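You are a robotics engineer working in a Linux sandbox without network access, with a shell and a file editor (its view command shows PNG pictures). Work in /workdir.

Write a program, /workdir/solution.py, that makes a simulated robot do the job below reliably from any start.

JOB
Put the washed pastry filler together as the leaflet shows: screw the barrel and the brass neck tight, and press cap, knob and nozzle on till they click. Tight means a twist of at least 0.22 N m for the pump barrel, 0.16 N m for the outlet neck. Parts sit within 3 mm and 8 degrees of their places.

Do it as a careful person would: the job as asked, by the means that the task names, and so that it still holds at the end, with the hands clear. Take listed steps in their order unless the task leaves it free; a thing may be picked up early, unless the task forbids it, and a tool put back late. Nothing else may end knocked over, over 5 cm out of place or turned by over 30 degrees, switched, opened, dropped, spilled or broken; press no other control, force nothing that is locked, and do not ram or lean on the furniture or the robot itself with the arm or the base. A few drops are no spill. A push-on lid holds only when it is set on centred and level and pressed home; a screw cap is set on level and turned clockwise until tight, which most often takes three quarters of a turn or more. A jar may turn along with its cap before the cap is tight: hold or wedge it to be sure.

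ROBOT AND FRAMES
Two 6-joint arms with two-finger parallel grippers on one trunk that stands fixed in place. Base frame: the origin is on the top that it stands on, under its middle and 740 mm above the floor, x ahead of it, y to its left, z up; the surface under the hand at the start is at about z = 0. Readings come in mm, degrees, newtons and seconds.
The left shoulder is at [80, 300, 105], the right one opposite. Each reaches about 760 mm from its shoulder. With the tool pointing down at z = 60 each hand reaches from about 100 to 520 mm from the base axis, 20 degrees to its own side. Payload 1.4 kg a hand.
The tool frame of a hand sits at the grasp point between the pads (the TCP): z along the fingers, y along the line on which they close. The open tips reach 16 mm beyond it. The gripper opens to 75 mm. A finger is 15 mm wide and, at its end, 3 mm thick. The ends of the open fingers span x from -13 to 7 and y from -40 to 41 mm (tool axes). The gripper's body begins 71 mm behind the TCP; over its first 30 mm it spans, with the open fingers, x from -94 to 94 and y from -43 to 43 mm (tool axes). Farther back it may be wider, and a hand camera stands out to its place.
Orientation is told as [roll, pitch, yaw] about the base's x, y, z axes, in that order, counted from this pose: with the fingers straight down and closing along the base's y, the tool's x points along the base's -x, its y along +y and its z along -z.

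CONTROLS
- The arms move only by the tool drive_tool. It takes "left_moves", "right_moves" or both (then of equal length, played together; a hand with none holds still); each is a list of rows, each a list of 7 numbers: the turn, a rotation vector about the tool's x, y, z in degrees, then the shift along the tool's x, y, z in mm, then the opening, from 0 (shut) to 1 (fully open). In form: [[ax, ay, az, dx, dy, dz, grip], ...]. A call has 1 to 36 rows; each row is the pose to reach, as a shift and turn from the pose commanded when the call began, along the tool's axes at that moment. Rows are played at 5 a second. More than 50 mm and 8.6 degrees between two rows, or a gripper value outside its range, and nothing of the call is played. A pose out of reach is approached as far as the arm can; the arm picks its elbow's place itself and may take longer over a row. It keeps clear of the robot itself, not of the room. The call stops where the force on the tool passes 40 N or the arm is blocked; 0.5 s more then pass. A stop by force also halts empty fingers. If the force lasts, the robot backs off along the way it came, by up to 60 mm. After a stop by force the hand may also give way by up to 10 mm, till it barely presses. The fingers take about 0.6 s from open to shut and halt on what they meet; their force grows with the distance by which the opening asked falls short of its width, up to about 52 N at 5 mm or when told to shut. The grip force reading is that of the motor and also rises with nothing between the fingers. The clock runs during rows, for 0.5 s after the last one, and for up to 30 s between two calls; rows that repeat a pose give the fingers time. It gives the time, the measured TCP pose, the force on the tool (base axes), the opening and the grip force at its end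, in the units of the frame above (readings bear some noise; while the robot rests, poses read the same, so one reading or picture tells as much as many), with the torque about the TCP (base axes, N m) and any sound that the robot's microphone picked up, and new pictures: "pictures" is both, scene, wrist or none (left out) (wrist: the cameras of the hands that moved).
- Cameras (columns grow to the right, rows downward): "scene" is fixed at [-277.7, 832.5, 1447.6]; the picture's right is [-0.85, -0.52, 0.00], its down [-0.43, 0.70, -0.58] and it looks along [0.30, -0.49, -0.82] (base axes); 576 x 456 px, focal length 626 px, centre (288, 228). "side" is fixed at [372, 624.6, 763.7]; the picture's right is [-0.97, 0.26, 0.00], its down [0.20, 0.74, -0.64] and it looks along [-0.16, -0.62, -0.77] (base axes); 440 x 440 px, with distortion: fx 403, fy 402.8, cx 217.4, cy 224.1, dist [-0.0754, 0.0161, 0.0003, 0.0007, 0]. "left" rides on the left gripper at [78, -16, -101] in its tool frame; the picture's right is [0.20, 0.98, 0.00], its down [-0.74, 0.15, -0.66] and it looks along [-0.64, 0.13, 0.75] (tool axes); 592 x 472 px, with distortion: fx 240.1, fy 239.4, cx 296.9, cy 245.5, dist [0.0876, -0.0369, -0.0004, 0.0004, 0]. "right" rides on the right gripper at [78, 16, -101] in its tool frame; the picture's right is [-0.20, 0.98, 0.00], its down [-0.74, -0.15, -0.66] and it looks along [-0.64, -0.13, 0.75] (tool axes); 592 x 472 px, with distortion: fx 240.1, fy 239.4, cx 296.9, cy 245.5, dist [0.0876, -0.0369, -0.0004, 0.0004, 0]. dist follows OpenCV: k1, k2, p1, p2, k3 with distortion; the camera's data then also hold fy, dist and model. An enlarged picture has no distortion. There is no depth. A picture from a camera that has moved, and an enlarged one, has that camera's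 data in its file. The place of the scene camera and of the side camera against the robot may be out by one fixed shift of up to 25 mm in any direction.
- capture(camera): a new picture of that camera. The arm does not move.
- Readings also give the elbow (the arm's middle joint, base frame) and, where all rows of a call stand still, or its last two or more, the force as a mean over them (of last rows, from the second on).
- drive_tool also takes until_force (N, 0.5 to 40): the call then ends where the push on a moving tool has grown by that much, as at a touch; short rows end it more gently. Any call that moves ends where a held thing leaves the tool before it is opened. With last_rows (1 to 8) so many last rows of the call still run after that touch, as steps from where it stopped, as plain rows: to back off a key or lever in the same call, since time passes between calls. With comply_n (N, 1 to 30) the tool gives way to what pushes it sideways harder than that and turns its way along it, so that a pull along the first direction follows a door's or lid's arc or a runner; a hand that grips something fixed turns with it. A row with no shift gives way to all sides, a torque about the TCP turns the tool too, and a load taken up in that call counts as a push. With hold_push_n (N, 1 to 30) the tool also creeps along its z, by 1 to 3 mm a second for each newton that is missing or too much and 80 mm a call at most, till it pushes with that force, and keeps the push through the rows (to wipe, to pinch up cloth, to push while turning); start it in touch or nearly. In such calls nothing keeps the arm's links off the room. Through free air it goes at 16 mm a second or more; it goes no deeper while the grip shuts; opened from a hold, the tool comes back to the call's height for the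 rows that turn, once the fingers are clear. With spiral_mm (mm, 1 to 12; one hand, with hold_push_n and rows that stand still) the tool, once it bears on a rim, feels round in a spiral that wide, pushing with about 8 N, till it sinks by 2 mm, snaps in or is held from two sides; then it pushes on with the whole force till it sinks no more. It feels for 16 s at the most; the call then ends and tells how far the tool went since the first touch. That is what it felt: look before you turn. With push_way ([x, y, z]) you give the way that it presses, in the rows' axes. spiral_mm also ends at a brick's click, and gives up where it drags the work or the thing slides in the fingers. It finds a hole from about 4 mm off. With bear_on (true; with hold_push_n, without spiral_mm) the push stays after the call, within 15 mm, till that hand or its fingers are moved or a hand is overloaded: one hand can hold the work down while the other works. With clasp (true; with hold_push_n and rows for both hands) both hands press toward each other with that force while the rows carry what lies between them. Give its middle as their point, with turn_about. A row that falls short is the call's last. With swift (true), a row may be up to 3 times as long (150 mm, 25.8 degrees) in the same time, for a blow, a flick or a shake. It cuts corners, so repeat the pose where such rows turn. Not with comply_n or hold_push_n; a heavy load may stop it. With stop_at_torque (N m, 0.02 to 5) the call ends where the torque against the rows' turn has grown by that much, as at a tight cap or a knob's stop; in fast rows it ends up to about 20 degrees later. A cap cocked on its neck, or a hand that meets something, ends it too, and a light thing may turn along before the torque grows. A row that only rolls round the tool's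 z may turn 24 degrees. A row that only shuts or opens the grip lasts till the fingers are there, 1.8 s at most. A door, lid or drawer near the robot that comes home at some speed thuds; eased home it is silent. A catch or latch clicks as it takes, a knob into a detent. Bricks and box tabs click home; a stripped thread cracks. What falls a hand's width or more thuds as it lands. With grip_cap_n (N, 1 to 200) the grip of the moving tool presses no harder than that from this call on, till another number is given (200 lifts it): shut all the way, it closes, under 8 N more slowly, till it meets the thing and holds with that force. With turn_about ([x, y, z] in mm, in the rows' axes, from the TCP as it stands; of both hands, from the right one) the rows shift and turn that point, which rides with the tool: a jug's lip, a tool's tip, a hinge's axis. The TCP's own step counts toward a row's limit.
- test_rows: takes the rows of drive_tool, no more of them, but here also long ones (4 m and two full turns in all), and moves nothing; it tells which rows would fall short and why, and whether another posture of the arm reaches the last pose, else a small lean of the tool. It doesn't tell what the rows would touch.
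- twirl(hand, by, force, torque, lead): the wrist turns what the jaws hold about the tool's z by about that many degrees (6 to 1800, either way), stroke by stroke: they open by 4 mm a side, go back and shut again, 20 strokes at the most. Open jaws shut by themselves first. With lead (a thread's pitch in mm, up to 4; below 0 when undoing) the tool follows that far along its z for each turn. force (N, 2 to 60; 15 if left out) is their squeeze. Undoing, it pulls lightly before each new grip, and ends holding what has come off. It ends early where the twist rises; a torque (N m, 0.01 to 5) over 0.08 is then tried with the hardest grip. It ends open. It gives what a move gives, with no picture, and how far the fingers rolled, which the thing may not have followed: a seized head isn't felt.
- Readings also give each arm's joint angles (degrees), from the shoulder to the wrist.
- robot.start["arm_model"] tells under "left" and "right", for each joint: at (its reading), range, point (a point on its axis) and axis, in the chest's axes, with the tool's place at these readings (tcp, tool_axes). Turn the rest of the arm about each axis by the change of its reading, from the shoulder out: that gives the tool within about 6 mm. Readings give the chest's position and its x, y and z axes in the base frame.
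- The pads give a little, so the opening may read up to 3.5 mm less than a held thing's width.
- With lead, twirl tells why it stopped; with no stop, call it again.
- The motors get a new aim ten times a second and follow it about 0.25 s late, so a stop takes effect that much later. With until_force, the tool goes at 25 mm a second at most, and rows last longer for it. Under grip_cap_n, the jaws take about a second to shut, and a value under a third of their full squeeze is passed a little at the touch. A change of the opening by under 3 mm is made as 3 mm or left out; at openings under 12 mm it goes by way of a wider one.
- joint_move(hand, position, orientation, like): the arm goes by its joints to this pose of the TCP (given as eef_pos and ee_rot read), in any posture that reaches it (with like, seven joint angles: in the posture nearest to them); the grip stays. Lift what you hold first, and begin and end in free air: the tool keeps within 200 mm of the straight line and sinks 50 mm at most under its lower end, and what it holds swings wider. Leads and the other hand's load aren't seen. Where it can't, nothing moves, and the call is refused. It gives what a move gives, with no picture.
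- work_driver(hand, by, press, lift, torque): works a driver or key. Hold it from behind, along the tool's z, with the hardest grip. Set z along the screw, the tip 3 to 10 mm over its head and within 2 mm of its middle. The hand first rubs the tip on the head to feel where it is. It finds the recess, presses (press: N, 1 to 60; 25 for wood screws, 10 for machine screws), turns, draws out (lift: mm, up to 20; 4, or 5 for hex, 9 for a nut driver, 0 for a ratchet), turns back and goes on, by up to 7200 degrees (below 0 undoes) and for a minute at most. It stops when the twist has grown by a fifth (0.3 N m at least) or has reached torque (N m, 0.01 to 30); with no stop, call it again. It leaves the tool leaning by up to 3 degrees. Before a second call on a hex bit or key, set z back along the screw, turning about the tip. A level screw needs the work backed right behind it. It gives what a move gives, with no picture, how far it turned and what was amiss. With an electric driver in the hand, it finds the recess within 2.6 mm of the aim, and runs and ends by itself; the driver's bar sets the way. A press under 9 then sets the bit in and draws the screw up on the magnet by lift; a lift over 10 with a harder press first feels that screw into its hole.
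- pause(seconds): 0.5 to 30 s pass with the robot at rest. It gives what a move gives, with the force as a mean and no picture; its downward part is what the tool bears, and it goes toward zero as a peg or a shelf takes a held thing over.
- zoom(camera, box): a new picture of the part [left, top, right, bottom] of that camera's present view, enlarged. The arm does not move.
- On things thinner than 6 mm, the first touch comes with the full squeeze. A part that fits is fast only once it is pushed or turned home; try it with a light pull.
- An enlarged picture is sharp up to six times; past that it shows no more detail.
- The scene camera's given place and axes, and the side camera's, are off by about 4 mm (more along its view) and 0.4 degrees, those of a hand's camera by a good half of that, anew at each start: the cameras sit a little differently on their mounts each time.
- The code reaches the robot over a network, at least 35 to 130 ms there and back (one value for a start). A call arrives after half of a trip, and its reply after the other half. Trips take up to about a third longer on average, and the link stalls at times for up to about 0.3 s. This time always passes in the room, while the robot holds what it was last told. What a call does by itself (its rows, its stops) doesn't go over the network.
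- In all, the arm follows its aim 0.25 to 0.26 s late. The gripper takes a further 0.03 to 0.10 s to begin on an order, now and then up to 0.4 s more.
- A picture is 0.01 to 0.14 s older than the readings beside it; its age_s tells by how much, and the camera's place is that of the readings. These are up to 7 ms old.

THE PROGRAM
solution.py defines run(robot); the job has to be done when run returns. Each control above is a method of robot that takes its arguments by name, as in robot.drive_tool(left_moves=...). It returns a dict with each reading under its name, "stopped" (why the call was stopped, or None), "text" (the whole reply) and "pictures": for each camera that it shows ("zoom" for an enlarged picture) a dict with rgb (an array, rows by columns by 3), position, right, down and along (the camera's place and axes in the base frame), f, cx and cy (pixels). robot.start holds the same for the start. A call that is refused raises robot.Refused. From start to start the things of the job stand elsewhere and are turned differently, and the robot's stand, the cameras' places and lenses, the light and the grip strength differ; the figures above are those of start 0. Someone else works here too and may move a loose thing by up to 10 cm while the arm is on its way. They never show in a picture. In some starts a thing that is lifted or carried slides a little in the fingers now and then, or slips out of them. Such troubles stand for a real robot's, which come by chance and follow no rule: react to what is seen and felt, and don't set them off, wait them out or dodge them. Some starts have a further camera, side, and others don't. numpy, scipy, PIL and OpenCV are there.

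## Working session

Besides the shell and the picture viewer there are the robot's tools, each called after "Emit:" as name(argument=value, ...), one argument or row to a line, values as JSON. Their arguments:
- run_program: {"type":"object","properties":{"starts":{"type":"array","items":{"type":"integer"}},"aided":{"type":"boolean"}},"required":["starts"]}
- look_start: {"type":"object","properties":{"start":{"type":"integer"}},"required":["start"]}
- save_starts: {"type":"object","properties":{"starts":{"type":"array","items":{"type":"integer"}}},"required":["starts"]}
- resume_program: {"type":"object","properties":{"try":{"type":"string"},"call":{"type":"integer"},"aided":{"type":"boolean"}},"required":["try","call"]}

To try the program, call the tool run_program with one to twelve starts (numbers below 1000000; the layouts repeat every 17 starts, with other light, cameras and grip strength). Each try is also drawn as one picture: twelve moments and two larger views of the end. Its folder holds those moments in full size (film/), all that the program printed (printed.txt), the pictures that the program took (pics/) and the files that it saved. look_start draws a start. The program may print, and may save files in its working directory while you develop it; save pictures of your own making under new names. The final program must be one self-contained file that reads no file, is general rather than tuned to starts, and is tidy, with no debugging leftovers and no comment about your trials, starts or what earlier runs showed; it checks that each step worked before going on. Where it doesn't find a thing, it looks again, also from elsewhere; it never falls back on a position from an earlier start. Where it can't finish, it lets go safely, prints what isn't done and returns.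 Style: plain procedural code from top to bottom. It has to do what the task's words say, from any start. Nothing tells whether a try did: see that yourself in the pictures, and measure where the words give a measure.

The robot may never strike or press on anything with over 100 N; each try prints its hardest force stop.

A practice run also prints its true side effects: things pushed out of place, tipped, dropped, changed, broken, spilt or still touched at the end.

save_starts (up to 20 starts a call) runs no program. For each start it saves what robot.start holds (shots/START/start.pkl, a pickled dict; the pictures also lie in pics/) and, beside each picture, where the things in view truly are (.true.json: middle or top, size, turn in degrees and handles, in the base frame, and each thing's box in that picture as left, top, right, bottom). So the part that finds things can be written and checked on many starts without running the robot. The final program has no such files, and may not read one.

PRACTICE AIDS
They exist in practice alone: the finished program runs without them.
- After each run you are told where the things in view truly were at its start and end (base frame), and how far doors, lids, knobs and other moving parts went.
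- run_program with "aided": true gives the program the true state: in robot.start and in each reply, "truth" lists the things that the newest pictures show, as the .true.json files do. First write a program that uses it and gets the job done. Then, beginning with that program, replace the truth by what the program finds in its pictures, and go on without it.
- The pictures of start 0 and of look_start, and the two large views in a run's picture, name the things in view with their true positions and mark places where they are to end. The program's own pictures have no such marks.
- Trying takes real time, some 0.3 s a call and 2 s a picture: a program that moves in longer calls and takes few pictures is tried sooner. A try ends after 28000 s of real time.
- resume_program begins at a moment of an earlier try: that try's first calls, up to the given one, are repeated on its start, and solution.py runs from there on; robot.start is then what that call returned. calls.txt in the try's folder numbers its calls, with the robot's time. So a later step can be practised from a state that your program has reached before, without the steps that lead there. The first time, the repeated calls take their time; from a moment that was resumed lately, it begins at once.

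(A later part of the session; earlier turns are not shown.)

Emit:
run_program(
  starts=[17,19,21,22,23,25,26,30,31,33],
  aided=true,
)

```text
start 17: the program ran to its end; ended at 1430 s after 802 calls; force stops 0; side effects: none; picture: runs/024_start17/film.png
truly, at the start (base frame, mm): valve ball middle [255.0, 234.0, 27.0], turned -92.0 degrees; valve ball middle [257.0, 284.0, 27.0], turned -92.0 degrees; valve cage middle [185.0, 364.0, 23.0], turned -89.0 degrees; hopper middle [394.0, 216.0, 56.0], turned -1.0 degrees; hopper cover middle [406.0, 347.0, 27.0], turned -149.0 degrees; gasket middle [316.0, 242.0, 23.0], turned -92.0 degrees; piston middle [379.0, -319.0, 70.0], turned 170.0 degrees; drip collar middle [173.0, -266.0, 7.0], turned -135.0 degrees; pump barrel middle [479.0, -165.0, 20.0], turned 5.0 degrees; barrel cap middle [255.0, -250.0, 20.0], turned 90.0 degrees; plunger knob middle [358.0, -120.0, 17.0], turned 75.0 degrees; outlet neck middle [226.0, -130.0, 16.0], turned 156.0 degrees; nozzle middle [303.0, -182.0, 21.0], turned 136.0 degrees; hopper board middle [343.0, 301.0, 12.0], turned -92.0 degrees; pump board middle [340.0, -255.0, 11.0], turned -90.0 degrees; pastry filler base middle [345.0, 15.0, 25.0], turned -90.0 degrees
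truly, at the end (base frame, mm): valve ball middle [345.0, 93.0, 27.0], turned -85.0 degrees; valve ball middle [345.0, -69.0, 27.0], turned 118.0 degrees; valve cage middle [345.0, 93.0, 44.0], turned 142.0 degrees; hopper middle [346.0, 93.0, 83.0], turned -25.0 degrees; hopper cover middle [345.0, 94.0, 135.0], turned 170.0 degrees; gasket middle [345.0, 3.0, 36.0], turned -126.0 degrees; piston middle [345.0, 3.0, 96.0], turned -145.0 degrees; drip collar middle [345.0, -68.0, 79.0], turned 132.0 degrees; pump barrel middle [345.0, 3.0, 76.0], turned -81.0 degrees; barrel cap middle [345.0, 3.0, 112.0], turned -55.0 degrees; plunger knob middle [345.0, 3.0, 154.0], turned 114.0 degrees; outlet neck middle [345.0, -69.0, 62.0], turned -92.0 degrees; nozzle middle [345.0, -69.0, 100.0], turned 83.0 degrees; hopper board middle [343.0, 301.0, 12.0], turned -92.0 degrees; pump board middle [340.0, -255.0, 11.0], turned -90.0 degrees
The neck slipped out of the fingers; looking for it.
The pastry filler is assembled.

start 19: the program ran to its end; ended at 665 s after 374 calls; force stops 0; side effects: none; picture: runs/024_start19/film.png
truly, at the start (base frame, mm): valve ball middle [263.0, 108.0, 27.0], turned -91.0 degrees; valve ball middle [264.0, 158.0, 27.0], turned -91.0 degrees; valve cage middle [151.0, 272.0, 10.0], turned 98.0 degrees; hopper middle [444.0, 200.0, 56.0], turned 71.0 degrees; hopper cover middle [338.0, 222.0, 27.0], turned -91.0 degrees; gasket middle [323.0, 117.0, 23.0], turned -91.0 degrees; piston middle [401.0, -179.0, 19.0], turned 179.0 degrees; drip collar middle [132.0, -458.0, 7.0], turned 159.0 degrees; pump barrel middle [456.0, -307.0, 32.0], turned 148.0 degrees; barrel cap middle [187.0, -353.0, 8.0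], turned -173.0 degrees; plunger knob middle [370.0, -315.0, 25.0], turned -156.0 degrees; outlet neck middle [236.0, -214.0, 15.0], turned 94.0 degrees; nozzle middle [446.0, -407.0, 21.0], turned -48.0 degrees; pump board middle [340.0, -355.0, 11.0], turned -90.0 degrees; hopper board middle [349.0, 177.0, 12.0], turned -91.0 degrees; pastry filler base middle [345.0, -85.0, 25.0], turned -90.0 degrees
truly, at the end (base frame, mm): valve ball middle [345.0, -169.0, 27.0], turned -129.0 degrees; valve ball middle [345.0, -7.0, 27.0], turned 3.0 degrees; valve cage middle [190.0, -76.0, 9.0], turned 5.0 degrees; hopper middle [444.0, 200.0, 56.0], turned 71.0 degrees; hopper cover middle [338.0, 222.0, 27.0], turned -91.0 degrees; gasket middle [323.0, 117.0, 23.0], turned -91.0 degrees; piston middle [401.0, -179.0, 19.0], turned 179.0 degrees; drip collar middle [132.0, -458.0, 7.0], turned 159.0 degrees; pump barrel middle [456.0, -307.0, 32.0], turned 148.0 degrees; barrel cap middle [187.0, -353.0, 8.0], turned -173.0 degrees; plunger knob middle [370.0, -315.0, 25.0], turned -156.0 degrees; outlet neck middle [236.0, -214.0, 15.0], turned 94.0 degrees; nozzle middle [446.0, -407.0, 21.0], turned -48.0 degrees; pump board middle [340.0, -355.0, 11.0], turned -90.0 degrees
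The cage slipped out of the fingers; looking for it.
Not fitted: cage, gasket, barrel, neck, piston, cap, knob, nozzle, collar, hopper, cover

start 21: the program ran to its end; ended at 570 s after 289 calls; force stops 0; side effects: none; picture: runs/024_start21/film.png
truly, at the start (base frame, mm): valve ball middle [253.0, 219.0, 27.0], turned -88.0 degrees; valve ball middle [251.0, 269.0, 27.0], turned -88.0 degrees; valve cage middle [168.0, 253.0, 10.0], turned 91.0 degrees; hopper middle [407.0, 259.0, 56.0], turned -88.0 degrees; hopper cover middle [322.0, 336.0, 27.0], turned -88.0 degrees; gasket middle [312.0, 231.0, 23.0], turned -88.0 degrees; piston middle [323.0, -322.0, 70.0], turned -96.0 degrees; drip collar middle [254.0, -373.0, 15.0], turned 99.0 degrees; pump barrel middle [407.0, -245.0, 31.0], turned 66.0 degrees; barrel cap middle [255.0, -250.0, 20.0], turned 90.0 degrees; plunger knob middle [370.0, -335.0, 25.0], turned 91.0 degrees; outlet neck middle [448.0, -103.0, 15.0], turned 97.0 degrees; nozzle middle [286.0, -126.0, 9.0], turned 81.0 degrees; hopper board middle [335.0, 292.0, 12.0], turned -88.0 degrees; pump board middle [340.0, -255.0, 11.0], turned -90.0 degrees; pastry filler base middle [345.0, 15.0, 25.0], turned -90.0 degrees
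truly, at the end (base frame, mm): valve ball middle [345.0, 93.0, 27.0], turned -131.0 degrees; valve ball middle [345.0, -69.0, 27.0], turned -13.0 degrees; valve cage middle [174.0, -22.0, 9.0], turned 8.0 degrees; hopper middle [407.0, 259.0, 56.0], turned -88.0 degrees; hopper cover middle [322.0, 336.0, 27.0], turned -88.0 degrees; gasket middle [312.0, 231.0, 23.0], turned -88.0 degrees; piston middle [323.0, -322.0, 70.0], turned -96.0 degrees; drip collar middle [254.0, -373.0, 15.0], turned 99.0 degrees; pump barrel middle [407.0, -245.0, 31.0], turned 66.0 degrees; barrel cap middle [255.0, -250.0, 20.0], turned 90.0 degrees; plunger knob middle [370.0, -335.0, 25.0], turned 91.0 degrees; outlet neck middle [448.0, -103.0, 15.0], turned 97.0 degrees; nozzle middle [286.0, -126.0, 9.0], turned 81.0 degrees; hopper board middle [335.0, 292.0, 12.0], turned -88.0 degrees; pump board middle [340.0, -255.0, 11.0], turned -90.0 degrees
Not fitted: cage, gasket, barrel, neck, piston, cap, knob, nozzle, collar, hopper, cover

start 22: the program ran to its end; ended at 1062 s after 618 calls; force stops 0; side effects: none; picture: runs/024_start22/film.png
truly, at the start (base frame, mm): valve ball middle [274.0, 389.0, 27.0], turned -80.0 degrees; valve ball middle [265.0, 438.0, 27.0], turned -80.0 degrees; valve cage middle [177.0, 496.0, 23.0], turned 87.0 degrees; hopper middle [427.0, 407.0, 56.0], turned -167.0 degrees; hopper cover middle [383.0, 554.0, 27.0], turned 165.0 degrees; gasket middle [332.0, 409.0, 23.0], turned -80.0 degrees; piston middle [444.0, -67.0, 70.0], turned -133.0 degrees; drip collar middle [135.0, -84.0, 7.0], turned -1.0 degrees; pump barrel middle [410.0, -5.0, 50.0], turned 90.0 degrees; barrel cap middle [181.0, -166.0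, 8.0], turned -179.0 degrees; plunger knob middle [403.0, -132.0, 25.0], turned 66.0 degrees; outlet neck middle [441.0, 71.0, 16.0], turned -155.0 degrees; nozzle middle [333.0, -94.0, 22.0], turned -51.0 degrees; pastry filler base middle [345.0, 215.0, 25.0], turned -90.0 degrees; filler leaflet middle [600.0, 207.0, 133.0], turned -90.0 degrees; hopper board middle [345.0, 473.0, 12.0], turned -80.0 degrees
truly, at the end (base frame, mm): valve ball middle [345.0, 293.0, 27.0], turned -113.0 degrees; valve ball middle [344.0, 131.0, 27.0], turned -82.0 degrees; valve cage middle [345.0, 293.0, 44.0], turned 1.0 degrees; hopper middle [427.0, 407.0, 56.0], turned -167.0 degrees; hopper cover middle [383.0, 554.0, 27.0], turned 165.0 degrees; gasket middle [344.0, 204.0, 36.0], turned 178.0 degrees; piston middle [66.0, 51.0, 10.0], turned -155.0 degrees; drip collar middle [135.0, -84.0, 7.0], turned -1.0 degrees; pump barrel middle [345.0, 203.0, 76.0], turned 108.0 degrees; plunger knob middle [403.0, -132.0, 25.0], turned 66.0 degrees; outlet neck middle [344.0, 131.0, 62.0], turned 139.0 degrees; nozzle middle [330.0, -97.0, 21.0], turned -112.0 degrees; hopper board middle [345.0, 473.0, 12.0], turned -80.0 degrees; pastry filler base middle [345.0, 215.0, 25.0], turned -90.0 degrees
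The piston slipped out of the fingers; looking for it.
Not fitted: piston, cap, knob, nozzle, collar, hopper, cover

start 23: the program ran to its end; ended at 1098 s after 614 calls; force stops 7, the hardest at 60 N; side effects: none; picture: runs/024_start23/film.png
truly, at the start (base frame, mm): valve ball middle [247.0, 125.0, 27.0], turned -95.0 degrees; valve ball middle [251.0, 174.0, 27.0], turned -95.0 degrees; valve cage middle [223.0, 286.0, 35.0], turned 155.0 degrees; hopper middle [446.0, 189.0, 56.0], turned 82.0 degrees; hopper cover middle [329.0, 233.0, 27.0], turned -95.0 degrees; gasket middle [308.0, 130.0, 23.0], turned -95.0 degrees; piston middle [332.0, -422.0, 70.0], turned 150.0 degrees; drip collar middle [200.0, -446.0, 13.0], turned -41.0 degrees; pump barrel middle [410.0, -305.0, 50.0], turned 90.0 degrees; barrel cap middle [181.0, -359.0, 8.0], turned 159.0 degrees; plunger knob middle [159.0, -259.0, 13.0], turned -168.0 degrees; outlet neck middle [453.0, -383.0, 27.0], turned 152.0 degrees; nozzle middle [275.0, -288.0, 21.0], turned 172.0 degrees; hopper board middle [338.0, 187.0, 12.0], turned -95.0 degrees; pump board middle [340.0, -355.0, 11.0], turned -90.0 degrees; pastry filler base middle [345.0, -85.0, 25.0], turned -90.0 degrees
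truly, at the end (base frame, mm): valve ball middle [345.0, -7.0, 27.0], turned -18.0 degrees; valve ball middle [343.0, -169.0, 27.0], turned -126.0 degrees; valve cage middle [344.0, -7.0, 44.0], turned -121.0 degrees; hopper middle [446.0, 189.0, 56.0], turned 82.0 degrees; hopper cover middle [330.0, 233.0, 27.0], turned -95.0 degrees; gasket middle [345.0, -98.0, 36.0], turned 145.0 degrees; piston middle [344.0, -97.0, 96.0], turned -144.0 degrees; drip collar middle [200.0, -446.0, 13.0], turned -41.0 degrees; pump barrel middle [344.0, -97.0, 76.0], turned 114.0 degrees; barrel cap middle [344.0, -97.0, 112.0], turned 100.0 degrees; plunger knob middle [159.0, -259.0, 13.0], turned -168.0 degrees; outlet neck middle [343.0, -169.0, 62.0], turned -68.0 degrees; nozzle middle [275.0, -288.0, 21.0], turned 172.0 degrees; pump board middle [340.0, -355.0, 11.0], turned -90.0 degrees; hopper board middle [338.0, 187.0, 12.0], turned -95.0 degrees
Not fitted: knob, nozzle, collar, hopper, cover

start 25: the program ran to its end; ended at 1342 s after 797 calls; force stops 0; side effects: none; picture: runs/024_start25/film.png
truly, at the start (base frame, mm): valve ball middle [243.0, 219.0, 27.0], turned -98.0 degrees; valve ball middle [250.0, 269.0, 27.0], turned -98.0 degrees; valve cage middle [159.0, 245.0, 23.0], turned 59.0 degrees; hopper middle [437.0, 306.0, 56.0], turned -114.0 degrees; hopper cover middle [331.0, 323.0, 27.0], turned -98.0 degrees; gasket middle [304.0, 221.0, 23.0], turned -98.0 degrees; piston middle [381.0, -308.0, 70.0], turned -46.0 degrees; drip collar middle [220.0, -363.0, 15.0], turned 140.0 degrees; pump barrel middle [435.0, -158.0, 31.0], turned -135.0 degrees; barrel cap middle [255.0, -250.0, 20.0], turned 90.0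 degrees; plunger knob middle [160.0, -187.0, 13.0], turned 14.0 degrees; outlet neck middle [302.0, -182.0, 28.0], turned 8.0 degrees; nozzle middle [343.0, -140.0, 10.0], turned -23.0 degrees; hopper board middle [337.0, 277.0, 12.0], turned -98.0 degrees; pump board middle [340.0, -255.0, 11.0], turned -90.0 degrees; pastry filler base middle [345.0, 15.0, 25.0], turned -90.0 degrees
truly, at the end (base frame, mm): valve ball middle [345.0, 93.0, 27.0], turned -130.0 degrees; hopper middle [345.0, 93.0, 83.0], turned -148.0 degrees; hopper cover middle [345.0, 93.0, 135.0], turned -136.0 degrees; gasket middle [345.0, 3.0, 36.0], turned -15.0 degrees; piston middle [345.0, 3.0, 96.0], turned -2.0 degrees; drip collar middle [346.0, -69.0, 79.0], turned -140.0 degrees; pump barrel middle [345.0, 3.0, 76.0], turned -155.0 degrees; barrel cap middle [345.0, 3.0, 112.0], turned 164.0 degrees; plunger knob middle [345.0, 3.0, 154.0], turned 104.0 degrees; outlet neck middle [345.0, -69.0, 62.0], turned -93.0 degrees; nozzle middle [345.0, -69.0, 100.0], turned 172.0 degrees; pump board middle [340.0, -255.0, 11.0], turned -90.0 degrees; hopper board middle [337.0, 277.0, 12.0], turned -98.0 degrees
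The pastry filler is assembled.

start 26: the program ran to its end; ended at 456 s after 283 calls; force stops 0; side effects: none; picture: runs/024_start26/film.png
truly, at the start (base frame, mm): valve cage middle [194.0, 250.0, 23.0], turned 111.0 degrees; hopper middle [410.0, 195.0, 56.0], turned -90.0 degrees; hopper cover middle [437.0, 306.0, 27.0], turned -111.0 degrees; gasket middle [315.0, 170.0, 23.0], turned -90.0 degrees; piston middle [478.0, -110.0, 10.0], turned 172.0 degrees; drip collar middle [262.0, -413.0, 18.0], turned -180.0 degrees; pump barrel middle [450.0, -317.0, 32.0], turned 165.0 degrees; barrel cap middle [236.0, -343.0, 20.0], turned 0.0 degrees; plunger knob middle [359.0, -383.0, 25.0], turned 136.0 degrees; outlet neck middle [423.0, -383.0, 27.0], turned -73.0 degrees; nozzle middle [256.0, -216.0, 21.0], turned 74.0 degrees; pump board middle [340.0, -305.0, 11.0], turned -90.0 degrees; hopper board middle [340.0, 230.0, 12.0], turned -90.0 degrees; pastry filler base middle [345.0, -35.0, 25.0], turned -90.0 degrees; filler leaflet middle [603.0, 9.0, 133.0], turned -89.0 degrees
truly, at the end (base frame, mm): valve ball middle [345.0, -119.0, 27.0], turned -155.0 degrees; valve cage middle [345.0, 43.0, 44.0], turned 135.0 degrees; hopper middle [410.0, 195.0, 56.0], turned -90.0 degrees; hopper cover middle [437.0, 306.0, 27.0], turned -111.0 degrees; gasket middle [345.0, -47.0, 37.0], turned -81.0 degrees; piston middle [478.0, -110.0, 10.0], turned 172.0 degrees; drip collar middle [262.0, -413.0, 18.0], turned -180.0 degrees; pump barrel middle [731.0, -254.0, 19.0], turned 0.0 degrees; barrel cap middle [236.0, -343.0, 20.0], turned 0.0 degrees; plunger knob middle [359.0, -383.0, 25.0], turned 136.0 degrees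; outlet neck middle [423.0, -383.0, 27.0], turned -73.0 degrees; nozzle middle [256.0, -216.0, 21.0], turned 74.0 degrees; pump board middle [340.0, -305.0, 11.0], turned -90.0 degrees; hopper board middle [340.0, 230.0, 12.0], turned -90.0 degrees
The barrel slipped out of the fingers; looking for it.
Not fitted: barrel, neck, piston, cap, knob, nozzle, collar, hopper, cover

start 30: the program ran to its end; ended at 1637 s after 924 calls; force stops 3, the hardest at 49 N; side effects: none; picture: runs/024_start30/film.png
truly, at the start (base frame, mm): valve ball middle [173.0, -25.0, 27.0], turned -45.0 degrees; valve ball middle [138.0, 11.0, 27.0], turned -45.0 degrees; valve cage middle [39.0, 118.0, 23.0], turned 40.0 degrees; hopper middle [234.0, 169.0, 56.0], turned -85.0 degrees; hopper cover middle [144.0, 108.0, 27.0], turned -45.0 degrees; gasket middle [209.0, 25.0, 23.0], turned -45.0 degrees; piston middle [643.0, -326.0, 70.0], turned 25.0 degrees; drip collar middle [420.0, -465.0, 7.0], turned 115.0 degrees; pump barrel middle [572.0, -152.0, 32.0], turned -42.0 degrees; barrel cap middle [554.0, -395.0, 20.0], turned 138.0 degrees; plunger knob middle [458.0, -272.0, 25.0], turned -127.0 degrees; outlet neck middle [502.0, -172.0, 15.0], turned 115.0 degrees; nozzle middle [620.0, -240.0, 21.0], turned 72.0 degrees; pump board middle [562.0, -293.0, 11.0], turned -45.0 degrees; pastry filler base middle [375.0, -99.0, 25.0], turned -45.0 degrees; hopper board middle [184.0, 85.0, 12.0], turned -45.0 degrees
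truly, at the end (base frame, mm): valve ball middle [434.0, -158.0, 27.0], turned 157.0 degrees; valve ball middle [320.0, -44.0, 27.0], turned -78.0 degrees; valve cage middle [320.0, -44.0, 44.0], turned 127.0 degrees; hopper middle [320.0, -44.0, 83.0], turned -80.0 degrees; hopper cover middle [319.0, -44.0, 135.0], turned -77.0 degrees; gasket middle [382.0, -107.0, 36.0], turned -80.0 degrees; piston middle [383.0, -108.0, 96.0], turned 53.0 degrees; drip collar middle [435.0, -159.0, 79.0], turned 143.0 degrees; pump barrel middle [383.0, -107.0, 76.0], turned -95.0 degrees; barrel cap middle [383.0, -107.0, 112.0], turned 177.0 degrees; plunger knob middle [383.0, -108.0, 154.0], turned -96.0 degrees; outlet neck middle [434.0, -158.0, 62.0], turned -35.0 degrees; nozzle middle [434.0, -159.0, 100.0], turned -115.0 degrees
The pastry filler is assembled.

start 31: the program ran to its end; ended at 1590 s after 961 calls; force stops 0; side effects: none; picture: runs/024_start31/film.png
truly, at the start (base frame, mm): valve ball middle [167.0, -25.0, 27.0], turned -44.0 degrees; valve ball middle [131.0, 10.0, 27.0], turned -44.0 degrees; valve cage middle [21.0, 96.0, 23.0], turned -15.0 degrees; hopper middle [192.0, 208.0, 56.0], turned -163.0 degrees; hopper cover middle [136.0, 108.0, 27.0], turned -44.0 degrees; gasket middle [202.0, 25.0, 23.0], turned -44.0 degrees; piston middle [621.0, -301.0, 70.0], turned 5.0 degrees; drip collar middle [460.0, -553.0, 7.0], turned -168.0 degrees; pump barrel middle [578.0, -142.0, 31.0], turned 119.0 degrees; barrel cap middle [438.0, -415.0, 8.0], turned -95.0 degrees; plunger knob middle [407.0, -350.0, 16.0], turned 137.0 degrees; outlet neck middle [505.0, -219.0, 27.0], turned 48.0 degrees; nozzle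 middle [569.0, -272.0, 21.0], turned 84.0 degrees; pump board middle [562.0, -293.0, 11.0], turned -45.0 degrees; pastry filler base middle [375.0, -99.0, 25.0], turned -45.0 degrees; hopper board middle [176.0, 85.0, 12.0], turned -44.0 degrees
truly, at the end (base frame, mm): valve ball middle [434.0, -158.0, 27.0], turned -81.0 degrees; valve ball middle [320.0, -44.0, 27.0], turned 96.0 degrees; valve cage middle [321.0, -44.0, 44.0], turned 160.0 degrees; hopper middle [320.0, -44.0, 83.0], turned -170.0 degrees; hopper cover middle [321.0, -43.0, 135.0], turned -88.0 degrees; gasket middle [384.0, -108.0, 36.0], turned -85.0 degrees; piston middle [384.0, -108.0, 96.0], turned 35.0 degrees; drip collar middle [435.0, -158.0, 79.0], turned -119.0 degrees; pump barrel middle [383.0, -108.0, 76.0], turned -176.0 degrees; barrel cap middle [383.0, -108.0, 112.0], turned -174.0 degrees; plunger knob middle [384.0, -108.0, 154.0], turned 140.0 degrees; outlet neck middle [434.0, -158.0, 62.0], turned -133.0 degrees; nozzle middle [434.0, -159.0, 100.0], turned -115.0 degrees
The knob slipped out of the fingers; looking for it.
The pastry filler is assembled.

start 33: the program ran to its end; ended at 387 s after 218 calls; force stops 0; side effects: none; picture: runs/024_start33/film.png
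truly, at the start (base frame, mm): valve cage middle [192.0, 123.0, 23.0], turned -2.0 degrees; hopper middle [440.0, 105.0, 56.0], turned 177.0 degrees; hopper cover middle [339.0, 146.0, 27.0], turned -91.0 degrees; gasket middle [324.0, 41.0, 23.0], turned -91.0 degrees; piston middle [399.0, -467.0, 70.0], turned -47.0 degrees; drip collar middle [99.0, -581.0, 7.0], turned -38.0 degrees; pump barrel middle [362.0, -334.0, 20.0], turned 90.0 degrees; barrel cap middle [169.0, -480.0, 8.0], turned 136.0 degrees; plunger knob middle [300.0, -404.0, 25.0], turned -100.0 degrees; outlet neck middle [351.0, -551.0, 27.0], turned 129.0 degrees; nozzle middle [453.0, -453.0, 22.0], turned 70.0 degrees; pastry filler base middle [345.0, -185.0, 25.0], turned -90.0 degrees; pump board middle [352.0, -477.0, 11.0], turned -93.0 degrees; filler leaflet middle [602.0, -186.0, 133.0], turned -91.0 degrees; hopper board middle [351.0, 101.0, 12.0], turned -91.0 degrees
truly, at the end (base frame, mm): valve cage middle [192.0, 123.0, 23.0], turned -2.0 degrees; hopper middle [440.0, 105.0, 56.0], turned 177.0 degrees; hopper cover middle [339.0, 146.0, 27.0], turned -91.0 degrees; gasket middle [324.0, 41.0, 23.0], turned -91.0 degrees; piston middle [399.0, -467.0, 70.0], turned -47.0 degrees; drip collar middle [99.0, -581.0, 7.0], turned -38.0 degrees; pump barrel middle [362.0, -334.0, 20.0], turned 90.0 degrees; barrel cap middle [169.0, -480.0, 8.0], turned 136.0 degrees; plunger knob middle [300.0, -404.0, 25.0], turned -100.0 degrees; outlet neck middle [351.0, -551.0, 27.0], turned 129.0 degrees; nozzle middle [453.0, -453.0, 22.0], turned 70.0 degrees; pump board middle [352.0, -477.0, 11.0], turned -93.0 degrees; pastry filler base middle [345.0, -185.0, 25.0], turned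 -90.0 degrees
Not fitted: ball 2, cage, gasket, barrel, neck, piston, cap, knob, nozzle, collar, hopper, cover
```

```bash
cd /workdir; ls; wc -l src/*.py; ls runs | tail -20
```

```text
build.py
dev
exp
pics
runs
shots
solution.py
src
src_bak1
src_bak2
start0
   77 src/a_head.py
  167 src/b_shapes.py
  130 src/c_arm.py
  401 src/d_see.py
  123 src/e_room.py
  127 src/f_move.py
  122 src/g_survey.py
  175 src/h_plan.py
  147 src/i_handle.py
  282 src/j_fit.py
 1751 total
019_start3
020_start3
021_start3
022_start3
023_start0
023_start1
023_start2
023_start4
023_start5
023_start6
024_start17
024_start19
024_start21
024_start22
024_start23
024_start25
024_start26
024_start30
024_start31
024_start33
```

```bash
cd /workdir; cat src/a_head.py src/b_shapes.py src/c_arm.py
```

```text
"""Assembles the pastry filler with two arms, guided by the hand cameras.

Lengths are in mm, angles in degrees, poses are 4 x 4 matrices. The z axis of a part runs from
the end that goes in first to the end that is on top once it is fitted.
"""
from itertools import islice, product, takewhile
from types import SimpleNamespace as Bag

import cv2
import numpy as np
from scipy.sparse.csgraph import dijkstra
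from scipy.spatial import ConvexHull
from scipy.spatial.transform import Rotation

HANDS = ('left', 'right')
UP = np.array([0.0, 0.0, 1.0])


# ---------------------------------------------------------------- poses

def pose(rot=np.eye(3), at=(0, 0, 0)):
    rot, at = np.asarray(rot, float), np.asarray(at, float)
    out = np.zeros(np.broadcast_shapes(rot.shape[:-2], at.shape[:-1]) + (4, 4))
    out[..., :3, :3], out[..., :3, 3], out[..., 3, 3] = rot, at, 1
    return out


def shift(x, y, z):
    return pose(at=np.stack(np.broadcast_arrays(x, y, z), -1))


def turn(axis, angle):
    """Turn about the x, y or z axis (0, 1, 2)."""
    angle = np.radians(angle)
    i, j = (axis + 1) % 3, (axis + 2) % 3
    out = np.zeros(np.shape(angle) + (4, 4)) + np.eye(4)
    out[..., i, i] = out[..., j, j] = np.cos(angle)
    out[..., j, i], out[..., i, j] = np.sin(angle), -np.sin(angle)
    return out


def inverse(T):
    rot = np.swapaxes(T[..., :3, :3], -1, -2)
    return pose(rot, -(rot @ T[..., :3, 3:])[..., 0])


def carry(T, points):
    return np.asarray(points, float) @ np.swapaxes(T[..., :3, :3], -1, -2) + (T[:3, 3] if T.ndim == 2 else T[..., None, :3, 3])


def screw(step):
    """Pose from a shift and a rotation vector."""
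    return pose(cv2.Rodrigues(np.radians(np.array(step[3:], float)))[0], step[:3])


def unscrew(T):
    return np.r_[T[:3, 3], Rotation.from_matrix(T[:3, :3]).as_rotvec(degrees=True)]


def adjoint(T):
    """Carries a small step from the frame T to the frame in which T is given."""
    rot = T[:3, :3]
    return np.block([[rot, np.cross(T[:3, 3], rot.T).T * np.pi / 180], [0 * rot, rot]])


def length(v):
    return np.sqrt((np.asarray(v) ** 2).sum(-1))


def unit(v):
    return v / (length(v)[..., None] + 1e-12)


def angle_between(a, b):
    return np.degrees(np.arccos(np.clip((unit(a) * unit(b)).sum(-1), -1, 1)))


# ---------------------------------------------------------------- shapes

def shape(lathes=(), solids=(), holes=(), blur=0.2):
    """lathes: (closed outline of radius and height, (x, y)); solids: corners of convex bodies;
    holes: (x, y, z of the rim, radius); blur: how closely its outline shows in a picture."""
    out = Bag(lathes=[], solids=[], holes=holes, blur=blur)
    cloud = []
    for outline, at in lathes:
        p = np.array(outline, float)
        d = np.roll(p, -1, 0) - p
        low = np.array([0, p[:, 1].min() - 30])
        grid = np.stack(np.mgrid[:2 * p[:, 0].max() + 61, :2 * np.ptp(p[:, 1]) + 121], -1) / 2 + low
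        along = np.clip(((grid[:, :, None] - p) * d).sum(-1) / (d * d).sum(-1), 0, 1)
        field = length(grid[:, :, None] - p - along[..., None] * d).min(-1)
        inside = cv2.fillPoly(np.zeros(field.shape, np.uint8), [np.int32(np.round(2 * (p - low)))[:, ::-1].copy()], 1)
        out.lathes.append(Bag(p=p, d=d, n=unit(d[:, ::-1] * [1, -1]), at=np.array([*at, 0.0]), low=low, field=np.where(inside, -field, field)))
        cloud += [(at[0] + r * np.cos(a), at[1] + r * np.sin(a), z) for r, z in p for a in np.arange(12) * np.pi / 6]
    for corners in solids:
        corners = np.array(corners, float)
        hull = ConvexHull(corners)
        normals = hull.equations[:, :3]
        edges = [[*corners[np.intersect1d(face, hull.simplices[j])], normals[i], normals[j]]
                 for i, face in enumerate(hull.simplices) for j in hull.neighbors[i] if j > i and normals[i] @ normals[j] < 0.9995]
        out.solids.append(Bag(planes=np.unique(hull.equations.round(5), axis=0), edges=np.array(edges)))
        cloud += list(corners)
    out.cloud = np.array(cloud)
    out.skin = out.cloud[ConvexHull(out.cloud).vertices]
    out.low, out.high = out.cloud.min(0), out.cloud.max(0)
    out.middle = (out.low + out.high) / 2
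    out.size = length(out.cloud - out.middle).max()
    return out


def turned(outline, **more):
    return shape([(outline, (0, 0))], **more)


def block(x, y, low, high, corner=0.0):
    arc = np.radians([0, 30, 60, 90] if corner else [0])
    return [(i * (x - corner + corner * np.cos(a)), j * (y - corner + corner * np.sin(a)), z)
            for i in (-1, 1) for j in (-1, 1) for a in arc for z in (low, high)]


def holder(x, y, inner, outer, top):
    return [(inner, 12), (outer, 12), (outer, top), (inner, top)], (x, y)


IN, PUMP, OUT = -78, 12, 84
BARREL_HOLDER = (-50, 70)
SHAPES = {
    'base': shape(solids=[block(121.7, 59.7, 2.3, 13.7), block(110, 30, 14, 50)],
                  holes=[(IN, 0, 50, 12.5), (PUMP, 0, 50, 20.5), (OUT, 0, 50, 12.5)]),
    'hopper board': shape([holder(-35, -85, 12.6, 15.6, 17), holder(-45, -15, 35, 38, 15), holder(35, 70, 12.5, 18.2, 23),
                           holder(20, -85, 0, 6, 20), holder(70, -85, 0, 6, 20), holder(60, -25, 0, 16, 20)], [block(99.6, 124.6, 2.4, 11.7, 12)]),
    'pump board': shape([holder(*BARREL_HOLDER, 20.8, 24, 19), holder(30, 70, 15, 18.2, 19), holder(-60, -10, 12.6, 15.8, 19), holder(5, -10, 0, 7, 21),
                         holder(-65, -85, 0, 4, 21), holder(-5, -85, 0, 18.5, 16), holder(60, -80, 0, 10, 15)], [block(104.6, 119.6, 2.4, 11.7, 12)]),
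    'leaflet': shape(solids=[[(x, y, z) for x in (-211, 211) for y, z in ((-94.5, 2), (96, 2), (52, 265))]]),
    'stand': shape([([(0, 0), (56, 0), (56, 50), (42, 50), (42, 500), (0, 500)], (0, 0)), holder(60, 300, 0, 46, 85), holder(60, -300, 0, 46, 85)],
                   [np.add(block(40, 107, 0, 12), (60, y, 0)) for y in (-300, 300)]),
    'ball': turned([(7.2 * np.sin(a), 8 - 7.2 * np.cos(a)) for a in np.linspace(0, np.pi, 13)], blur=0.7),
    'cage': turned([(9, 0), (12, 0), (12, 16), (9, 16)], solids=[block(6.5, 2, 16, 46)]),
    'gasket': turned([(11.4, 0), (19.5, 0), (19.5, 5), (11.4, 5)]),
    'barrel': turned([(15, 0), (19.1, 0), (20.1, 1), (20.1, 74), (19.1, 75), (16.2, 75), (15, 73.8)]),
    'neck': turned([(4.7, 0), (11.8, 0), (11.8, 11), (16, 11), (16, 33), (8, 33), (8, 44), (6.9, 45), (4.7, 45)]),
    'piston': turned([(0, 0), (14.4, 0), (14.4, 12.5), (4.95, 12.5), (4.95, 112.8), (3.4, 114.4), (0, 114.4)]),
    'cap': turned([(20.3, 0), (24.5, 0), (24.5, 16), (5.6, 16), (5.6, 10), (20.3, 10)]),
    'knob': turned([(5.2, 0), (11, 0), (16, 6), (16, 20), (11, 25), (0, 25), (0, 14), (5.2, 14)]),
    'nozzle': turned([(8.1, 0), (11.5, 0), (11.5, 20), (4.1, 55), (2, 55), (4, 13), (8.1, 13)]),
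    'collar': turned([(12, 0), (27, 0), (27, 13), (24, 13), (24, 4), (12, 4)]),
    'hopper': turned([(9, 0), (11.2, 0), (11.2, 11), (19, 11), (19, 18), (37.9, 44), (37.9, 88), (34.6, 88), (34.6, 44), (9, 18)]),
    'cover': turned([(0, 0), (33.5, 0), (33.5, 5.8), (40.7, 5.8), (40.7, 10), (9, 10), (9, 29.5), (0, 29.5)]),
}
# For each kind of thing: its colour and the tilts at which it can rest.
LOOKS = {'base': ('grey', [0]), 'hopper board': ('blue', [0]), 'pump board': ('blue', [0]), 'leaflet': ('grey', [0]), 'stand': ('grey', [0]),
         'collar': ('yellow', [0, 25, 155, 180]), 'gasket': ('red', [0]), 'knob': ('red', [0, 90, 180]), 'cage': ('green', [0, 98]),
         'neck': ('yellow', [0, 90]), 'cover': ('grey', [0, 148]), 'hopper': ('steel', [0, 52, 90, 180]), 'cap': ('black', [0, 18, 180]),
         'barrel': ('steel', [0, 90]), 'nozzle': ('white', [0, 101]), 'piston': ('grey', [0, 93]), 'ball': ('grey', [0])}
FIXTURES = ('base', 'hopper board', 'pump board', 'leaflet', 'stand')
NAMES = [*LOOKS, 'ball 2']


def distance_to(body, points):
    """Distance of points from a shape, in its frame; below 0 inside."""
    out = np.full(len(points), 99.0)
    for lathe in body.lathes:
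        cell = 2 * np.c_[np.hypot(points[:, 0] - lathe.at[0], points[:, 1] - lathe.at[1]), points[:, 2] - lathe.low[1]]
        known = np.clip(cell + 0.5, 0, np.array(lathe.field.shape) - 1).astype(int)
        out = np.minimum(out, lathe.field[known[:, 0], known[:, 1]] + np.maximum(length(cell - known) - 1, 0) / 2)
    for solid in body.solids:
        out = np.minimum(out, (points @ solid.planes[:, :3].T + solid.planes[:, 3]).max(1))
    return out


def hidden_by(body, points, eye):
    """Which points the shape hides from the eye, all in its frame."""
    far = length(eye - points)[:, None]
    rays = (eye - points) / far
    hit = np.zeros(len(points), bool)
    with np.errstate(all='ignore'):
        for lathe in body.lathes:
            near = length(np.cross(lathe.at + UP * lathe.p[:, 1].mean() - points, rays)) < length(lathe.p - [0, lathe.p[:, 1].mean()]).max()
            start, way = points[near] - lathe.at, rays[near]
            r0, z0, dr = lathe.p[:, 0], lathe.p[:, 1], lathe.d[:, 0]
            dz = np.where(np.abs(lathe.d[:, 1]) < 1e-3, 1e-3, lathe.d[:, 1])
            A, B, C = [(u[:, :2] * v[:, :2]).sum(1)[:, None] for u, v in ((way, way), (start, way), (start, start))]
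            a, b = dz * r0 + dr * (start[:, 2:] - z0), dr * way[:, 2:]
            qa, qb, qc = dz * dz * A - b * b, dz * dz * B - a * b, dz * dz * C - a * a
            root = np.sqrt(qb * qb - qa * qc)
            for t in ((root - qb) / qa, (-root - qb) / qa):
                r, z = np.sqrt(A * t * t + 2 * B * t + C) - r0, start[:, 2:] + t * way[:, 2:] - z0
                s = (r * dr + z * dz) / (dr * dr + dz * dz)
                hit[near] |= ((t > 0.05) & (t < far[near]) & (s >= 0) & (s <= 1) & (np.abs(r - s * dr) + np.abs(z - s * dz) < 0.05)).any(1)
        for solid in body.solids:
            slope = rays @ solid.planes[:, :3].T
            t = -(points @ solid.planes[:, :3].T + solid.planes[:, 3]) / slope
            hit |= np.maximum(np.where(slope < 0, t, 0).max(1), 0.05) < np.minimum(np.where(slope >= 0, t, np.inf).min(1), far[:, 0])
        for x, y, z, r in body.holes:
            mouth = points + rays * ((z - points[:, 2]) / rays[:, 2])[:, None]
            hit &= (length(mouth[:, :2] - (x, y)) > r) | (length(points[:, :2] - (x, y)) > r + 1) | (points[:, 2] > z)
    return hit


def edges_of(body, eye, step):
    """Points on the edges that the eye sees, their tangents and outward directions, and which lie on a contour."""
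    out = []

    def ring(centre, radius):
        a = np.linspace(0, 2 * np.pi, max(16, int(2 * np.pi * radius / step)), endpoint=False)
        outward = np.c_[np.cos(a), np.sin(a), 0 * a]
        return centre + radius * outward, outward[:, [1, 0, 2]] * [-1, 1, 1], outward

    def line(a, b, outward, contour):
        n = max(1, round(length(b - a) / step))
        ones = np.ones((n, 1))
        out.append((a + (np.arange(n)[:, None] + 0.5) / n * (b - a), ones * unit(b - a), ones * outward, np.full(n, contour)))

    for lathe in body.lathes:
        e = eye - lathe.at
        for i, (r, z) in enumerate(lathe.p):
            before, after = lathe.n[i - 1], lathe.n[i]
            if r > 0.1:
                points, tangents, outward = ring(lathe.at + z * UP, r)
                n0, n1 = before[0] * outward + before[1] * UP, after[0] * outward + after[1] * UP
                f0, f1 = ((eye - points) * n0).sum(1) > 0, ((eye - points) * n1).sum(1) > 0
                ok = (f0 != f1) | (f0 & (before @ after < 0.85))
                out.append((points[ok], tangents[ok], (n0 + n1)[ok], (f0 != f1)[ok] & (not lathe.at.any())))
            if after[0] > 0.05:
                c = (after[0] * r - after[1] * (e[2] - z)) / (after[0] * np.hypot(e[0], e[1]) + 1e-9)
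                for sign in (-1, 1) if abs(c) < 1 else ():
                    a = np.arctan2(e[1], e[0]) + sign * np.arccos(c)
                    outward = np.array([np.cos(a), np.sin(a), 0])
                    start = lathe.at + r * outward + z * UP
                    line(start, start + lathe.d[i, 0] * outward + lathe.d[i, 1] * UP, after[0] * outward + after[1] * UP, not lathe.at.any())
    for solid in body.solids:
        for a, b, n0, n1 in solid.edges:
            f0, f1 = (eye - a) @ n0 > 0, (eye - a) @ n1 > 0
            if f0 != f1 or (f0 and n0 @ n1 < 0.8):
                line(a, b, n0 + n1, f0 != f1)
    for x, y, z, r in body.holes:
        points, tangents, outward = ring(np.array([x, y, z]), r)
        out.append((points, tangents, UP - outward, np.ones(len(points), bool)))
    points, tangents, outward, contour = [np.concatenate(column) for column in zip(*out)]
    outward = unit(outward)
    ok = ~hidden_by(body, points + 0.2 * outward, eye)
    return points[ok], tangents[ok], outward[ok], contour[ok]


# ---------------------------------------------------------------- arm

LOW = np.array([-140, -88, 2, -88, -88, -118.0])
HIGH = np.array([140, 118, 175, 88, 88, 118.0])
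JOINT_AXES = ((2, 1), (1, 1), (1, 1), (1, 1), (0, -1), (2, -1))
JOINT_ZERO = np.array([0, 0, 90, 90, 0, 0.0])
LINKS = (shift(0, 0, 0), shift(20, 0, 41), shift(0, 0, 264), shift(245, 0, 60), shift(0, 0, -74), shift(0, 0, 0))
FLANGE = pose(np.diag([-1, 1, -1]), (-44, 0, -166.3))
MASSES = ((1, 1.0, (0, 0, 132)), (2, 0.6, (0, 0, 0)), (2, 0.8, (122, 0, 30)), (3, 0.8, (0, 0, -37)), (5, 0.7, (0, 0, -76)))
LAG = np.array([0.2, 0.25, 0.3, 0.55, 0.6, 0.85])

OFFSET, FOOT, MOUNT, SAG, PLAY, LOCAL = (slice(a, a + 6) for a in range(0, 36, 6))
SPREAD = np.array([1, 1, 2.5, 2.5, 2, 2.5, 8, 5, 4, 0.5, 0.5, 0.3, 2.5, 2.5, 2.5, 0.3, 0.3, 0.3,
                   0.01, 0.08, 0.4, 0.5, 0.5, 0.1, 0.11, 0.04, 0.04, 0.06, 0.1, 0.1, 0.1, 0.12, 0.15, 0.25, 0.2, 0.2])
USUAL = np.r_[np.zeros(18), 0, 0, 0.3, 0.5, 0.3, np.zeros(13)]
BACKLASH = np.array([0.11, 0.03, 0, 0.03, 0.1, 0.1])


def chain(q):
    """Frames of the six joints and of the tool, from the arm's foot."""
    frames, T = [], np.eye(4)
    for i, (axis, sign) in enumerate(JOINT_AXES):
        T = T @ LINKS[i] @ turn(axis, sign * (q[..., i] - JOINT_ZERO[i]))
        frames.append(T)
    return frames + [T @ FLANGE]


def unchain(T):
    """Joint angles that put the tool at T, seen from the arm's foot; not a number where it is too far."""
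    T = T @ inverse(FLANGE)
    wrist = T[..., :3, 3]
    swing = np.degrees(np.arctan2(wrist[..., 1], wrist[..., 0]))
    M = turn(2, -swing) @ T
    pitch = np.arctan2(M[..., 0, 2], M[..., 2, 2])
    out, up = M[..., 0, 3] + 74 * np.sin(pitch) - 20, M[..., 2, 3] + 74 * np.cos(pitch) - 41
    upper, fore, crook = 264, np.hypot(245, 60), np.degrees(np.arctan2(60, 245))
    with np.errstate(invalid='ignore'):
        bend = np.arccos((out ** 2 + up ** 2 - upper ** 2 - fore ** 2) / (2 * upper * fore))
    shoulder = np.degrees(np.arctan2(out, up) - np.arctan2(fore * np.sin(bend), upper + fore * np.cos(bend)))
    elbow = np.degrees(bend) + crook
    return np.stack([swing, shoulder, elbow, np.degrees(pitch) + 180 - shoulder - elbow,
                     np.degrees(np.arcsin(np.clip(M[..., 1, 2], -1, 1))), -np.degrees(np.arctan2(M[..., 1, 0], M[..., 1, 1]))], -1)


def weight_torques(q):
    frames = chain(q)
    out = np.zeros(q.shape)
    for link, mass, at in MASSES:
        centre = frames[link][..., :3, :3] @ np.array(at, float) + frames[link][..., :3, 3]
        for i, (axis, sign) in enumerate(JOINT_AXES[:link + 1]):
            lever, about = centre - frames[i][..., :3, 3], sign * frames[i][..., :3, axis]
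            out[..., i] += 0.00981 * mass * (lever[..., 0] * about[..., 1] - lever[..., 1] * about[..., 0])
    return out


def joint_errors(w, arm, q):
    x = w.x[arm.slots]
    return x[OFFSET] + x[SAG] * weight_torques(q) + x[PLAY] - BACKLASH * arm.way + x[LOCAL]


def foot_pose(w, arm):
    return arm.foot @ screw(w.x[arm.slots][FOOT])


def tool_pose(w, arm, q=None):
    """Where the tool truly is when the joints read q."""
    q = arm.q if q is None else q
    return foot_pose(w, arm) @ chain(q + joint_errors(w, arm, q))[-1]


def camera_pose(w, arm, q=None):
    return tool_pose(w, arm, q) @ arm.mount @ screw(w.x[arm.slots][MOUNT])


def joints_for(w, arm, T):
    """What the joints have to read for the tool to be truly at T."""
    true = unchain(inverse(foot_pose(w, arm)) @ T)
    return true - joint_errors(w, arm, true - joint_errors(w, arm, true))


def joint_room(q):
    """Degrees left before the nearest joint limit or the stretched elbow."""
    room = np.minimum(q - LOW, HIGH - q).min(-1)
    return np.nan_to_num(np.minimum(room, (q[..., 2] - 24) / 2), nan=-99)


def read(w, reply):
    """Takes in the readings of a reply. What was learnt about the old posture fades with the distance from it."""
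    w.clicks += any(word in str(reply.get('heard')) for word in ('snap', 'click'))
    for arm in w.arms.values():
        rot = Rotation.from_euler('xyz', reply[arm.name + '_ee_rot'], degrees=True).as_matrix() @ FLANGE[:3, :3]
        q = unchain(inverse(arm.foot) @ pose(rot, reply[arm.name + '_eef_pos']))
        if arm.q is not None and length(q - arm.q) > 0.12:
            keep = np.exp(-np.r_[0.2 + np.abs(q - arm.q) / 0.25, np.full(6, length(q - arm.q) / 80)])
            slots = arm.slots[PLAY.start:]
            w.x[slots] *= keep
            w.P[slots] *= keep[:, None]
            w.P[:, slots] *= keep
            w.P[slots, slots] += (1 - keep ** 2) * SPREAD[PLAY.start:] ** 2
        arm.q, arm.gap = q, reply[arm.name + '_finger_gap']
        arm.force = np.array(reply.get(arm.name + '_mean force', reply[arm.name + '_force']))
    return reply


def lens_of(shot):
    return Bag(focal=np.array([shot['f'], shot.get('fy', shot['f'])]), centre=np.array([shot['cx'], shot['cy']]),
               bend=shot.get('dist', (0, 0)), size=np.array(shot['rgb'].shape[1::-1]))


def new_world(robot):
    """All that is known: w.x holds the errors of both arms and a step for each thing, w.P their covariance."""
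    spare = np.zeros(6 * len(NAMES))
    w = Bag(robot=robot, arms={}, things={}, clicks=0, x=np.r_[USUAL, USUAL, spare], P=np.diag(np.r_[SPREAD, SPREAD, spare] ** 2))
    for i, name in enumerate(NAMES):
        kind = name.rstrip(' 2')
        w.things[name] = Bag(name=name, kind=kind, body=SHAPES[kind], colour=LOOKS[kind][0], slots=np.arange(6) + 72 + 6 * i,
                             T=None, holder=None, fitted=False, fast=False, tried=[])
    w.base, w.things['stand'].T = w.things['base'], np.eye(4)
    for i, name in enumerate(HANDS):
        foot = pose(at=np.add(robot.start['arm_model'][name]['point'][0], robot.start['chest position']))
        w.arms[name] = Bag(name=name, foot=foot, slots=np.arange(36) + 36 * i, q=None, way=np.zeros(6), grip=1.0, load=None, cast=0)
    read(w, robot.start)
    for arm in w.arms.values():
        shot = robot.start['pictures'][arm.name]
        arm.mount = inverse(arm.foot @ chain(arm.q)[-1]) @ pose(np.c_[shot['right'], shot['down'], shot['along']], shot['position'])
        arm.mount = screw(unscrew(arm.mount))
        arm.lens, arm.aim, arm.lead = lens_of(shot), arm.q, np.zeros(6)
    return w
```

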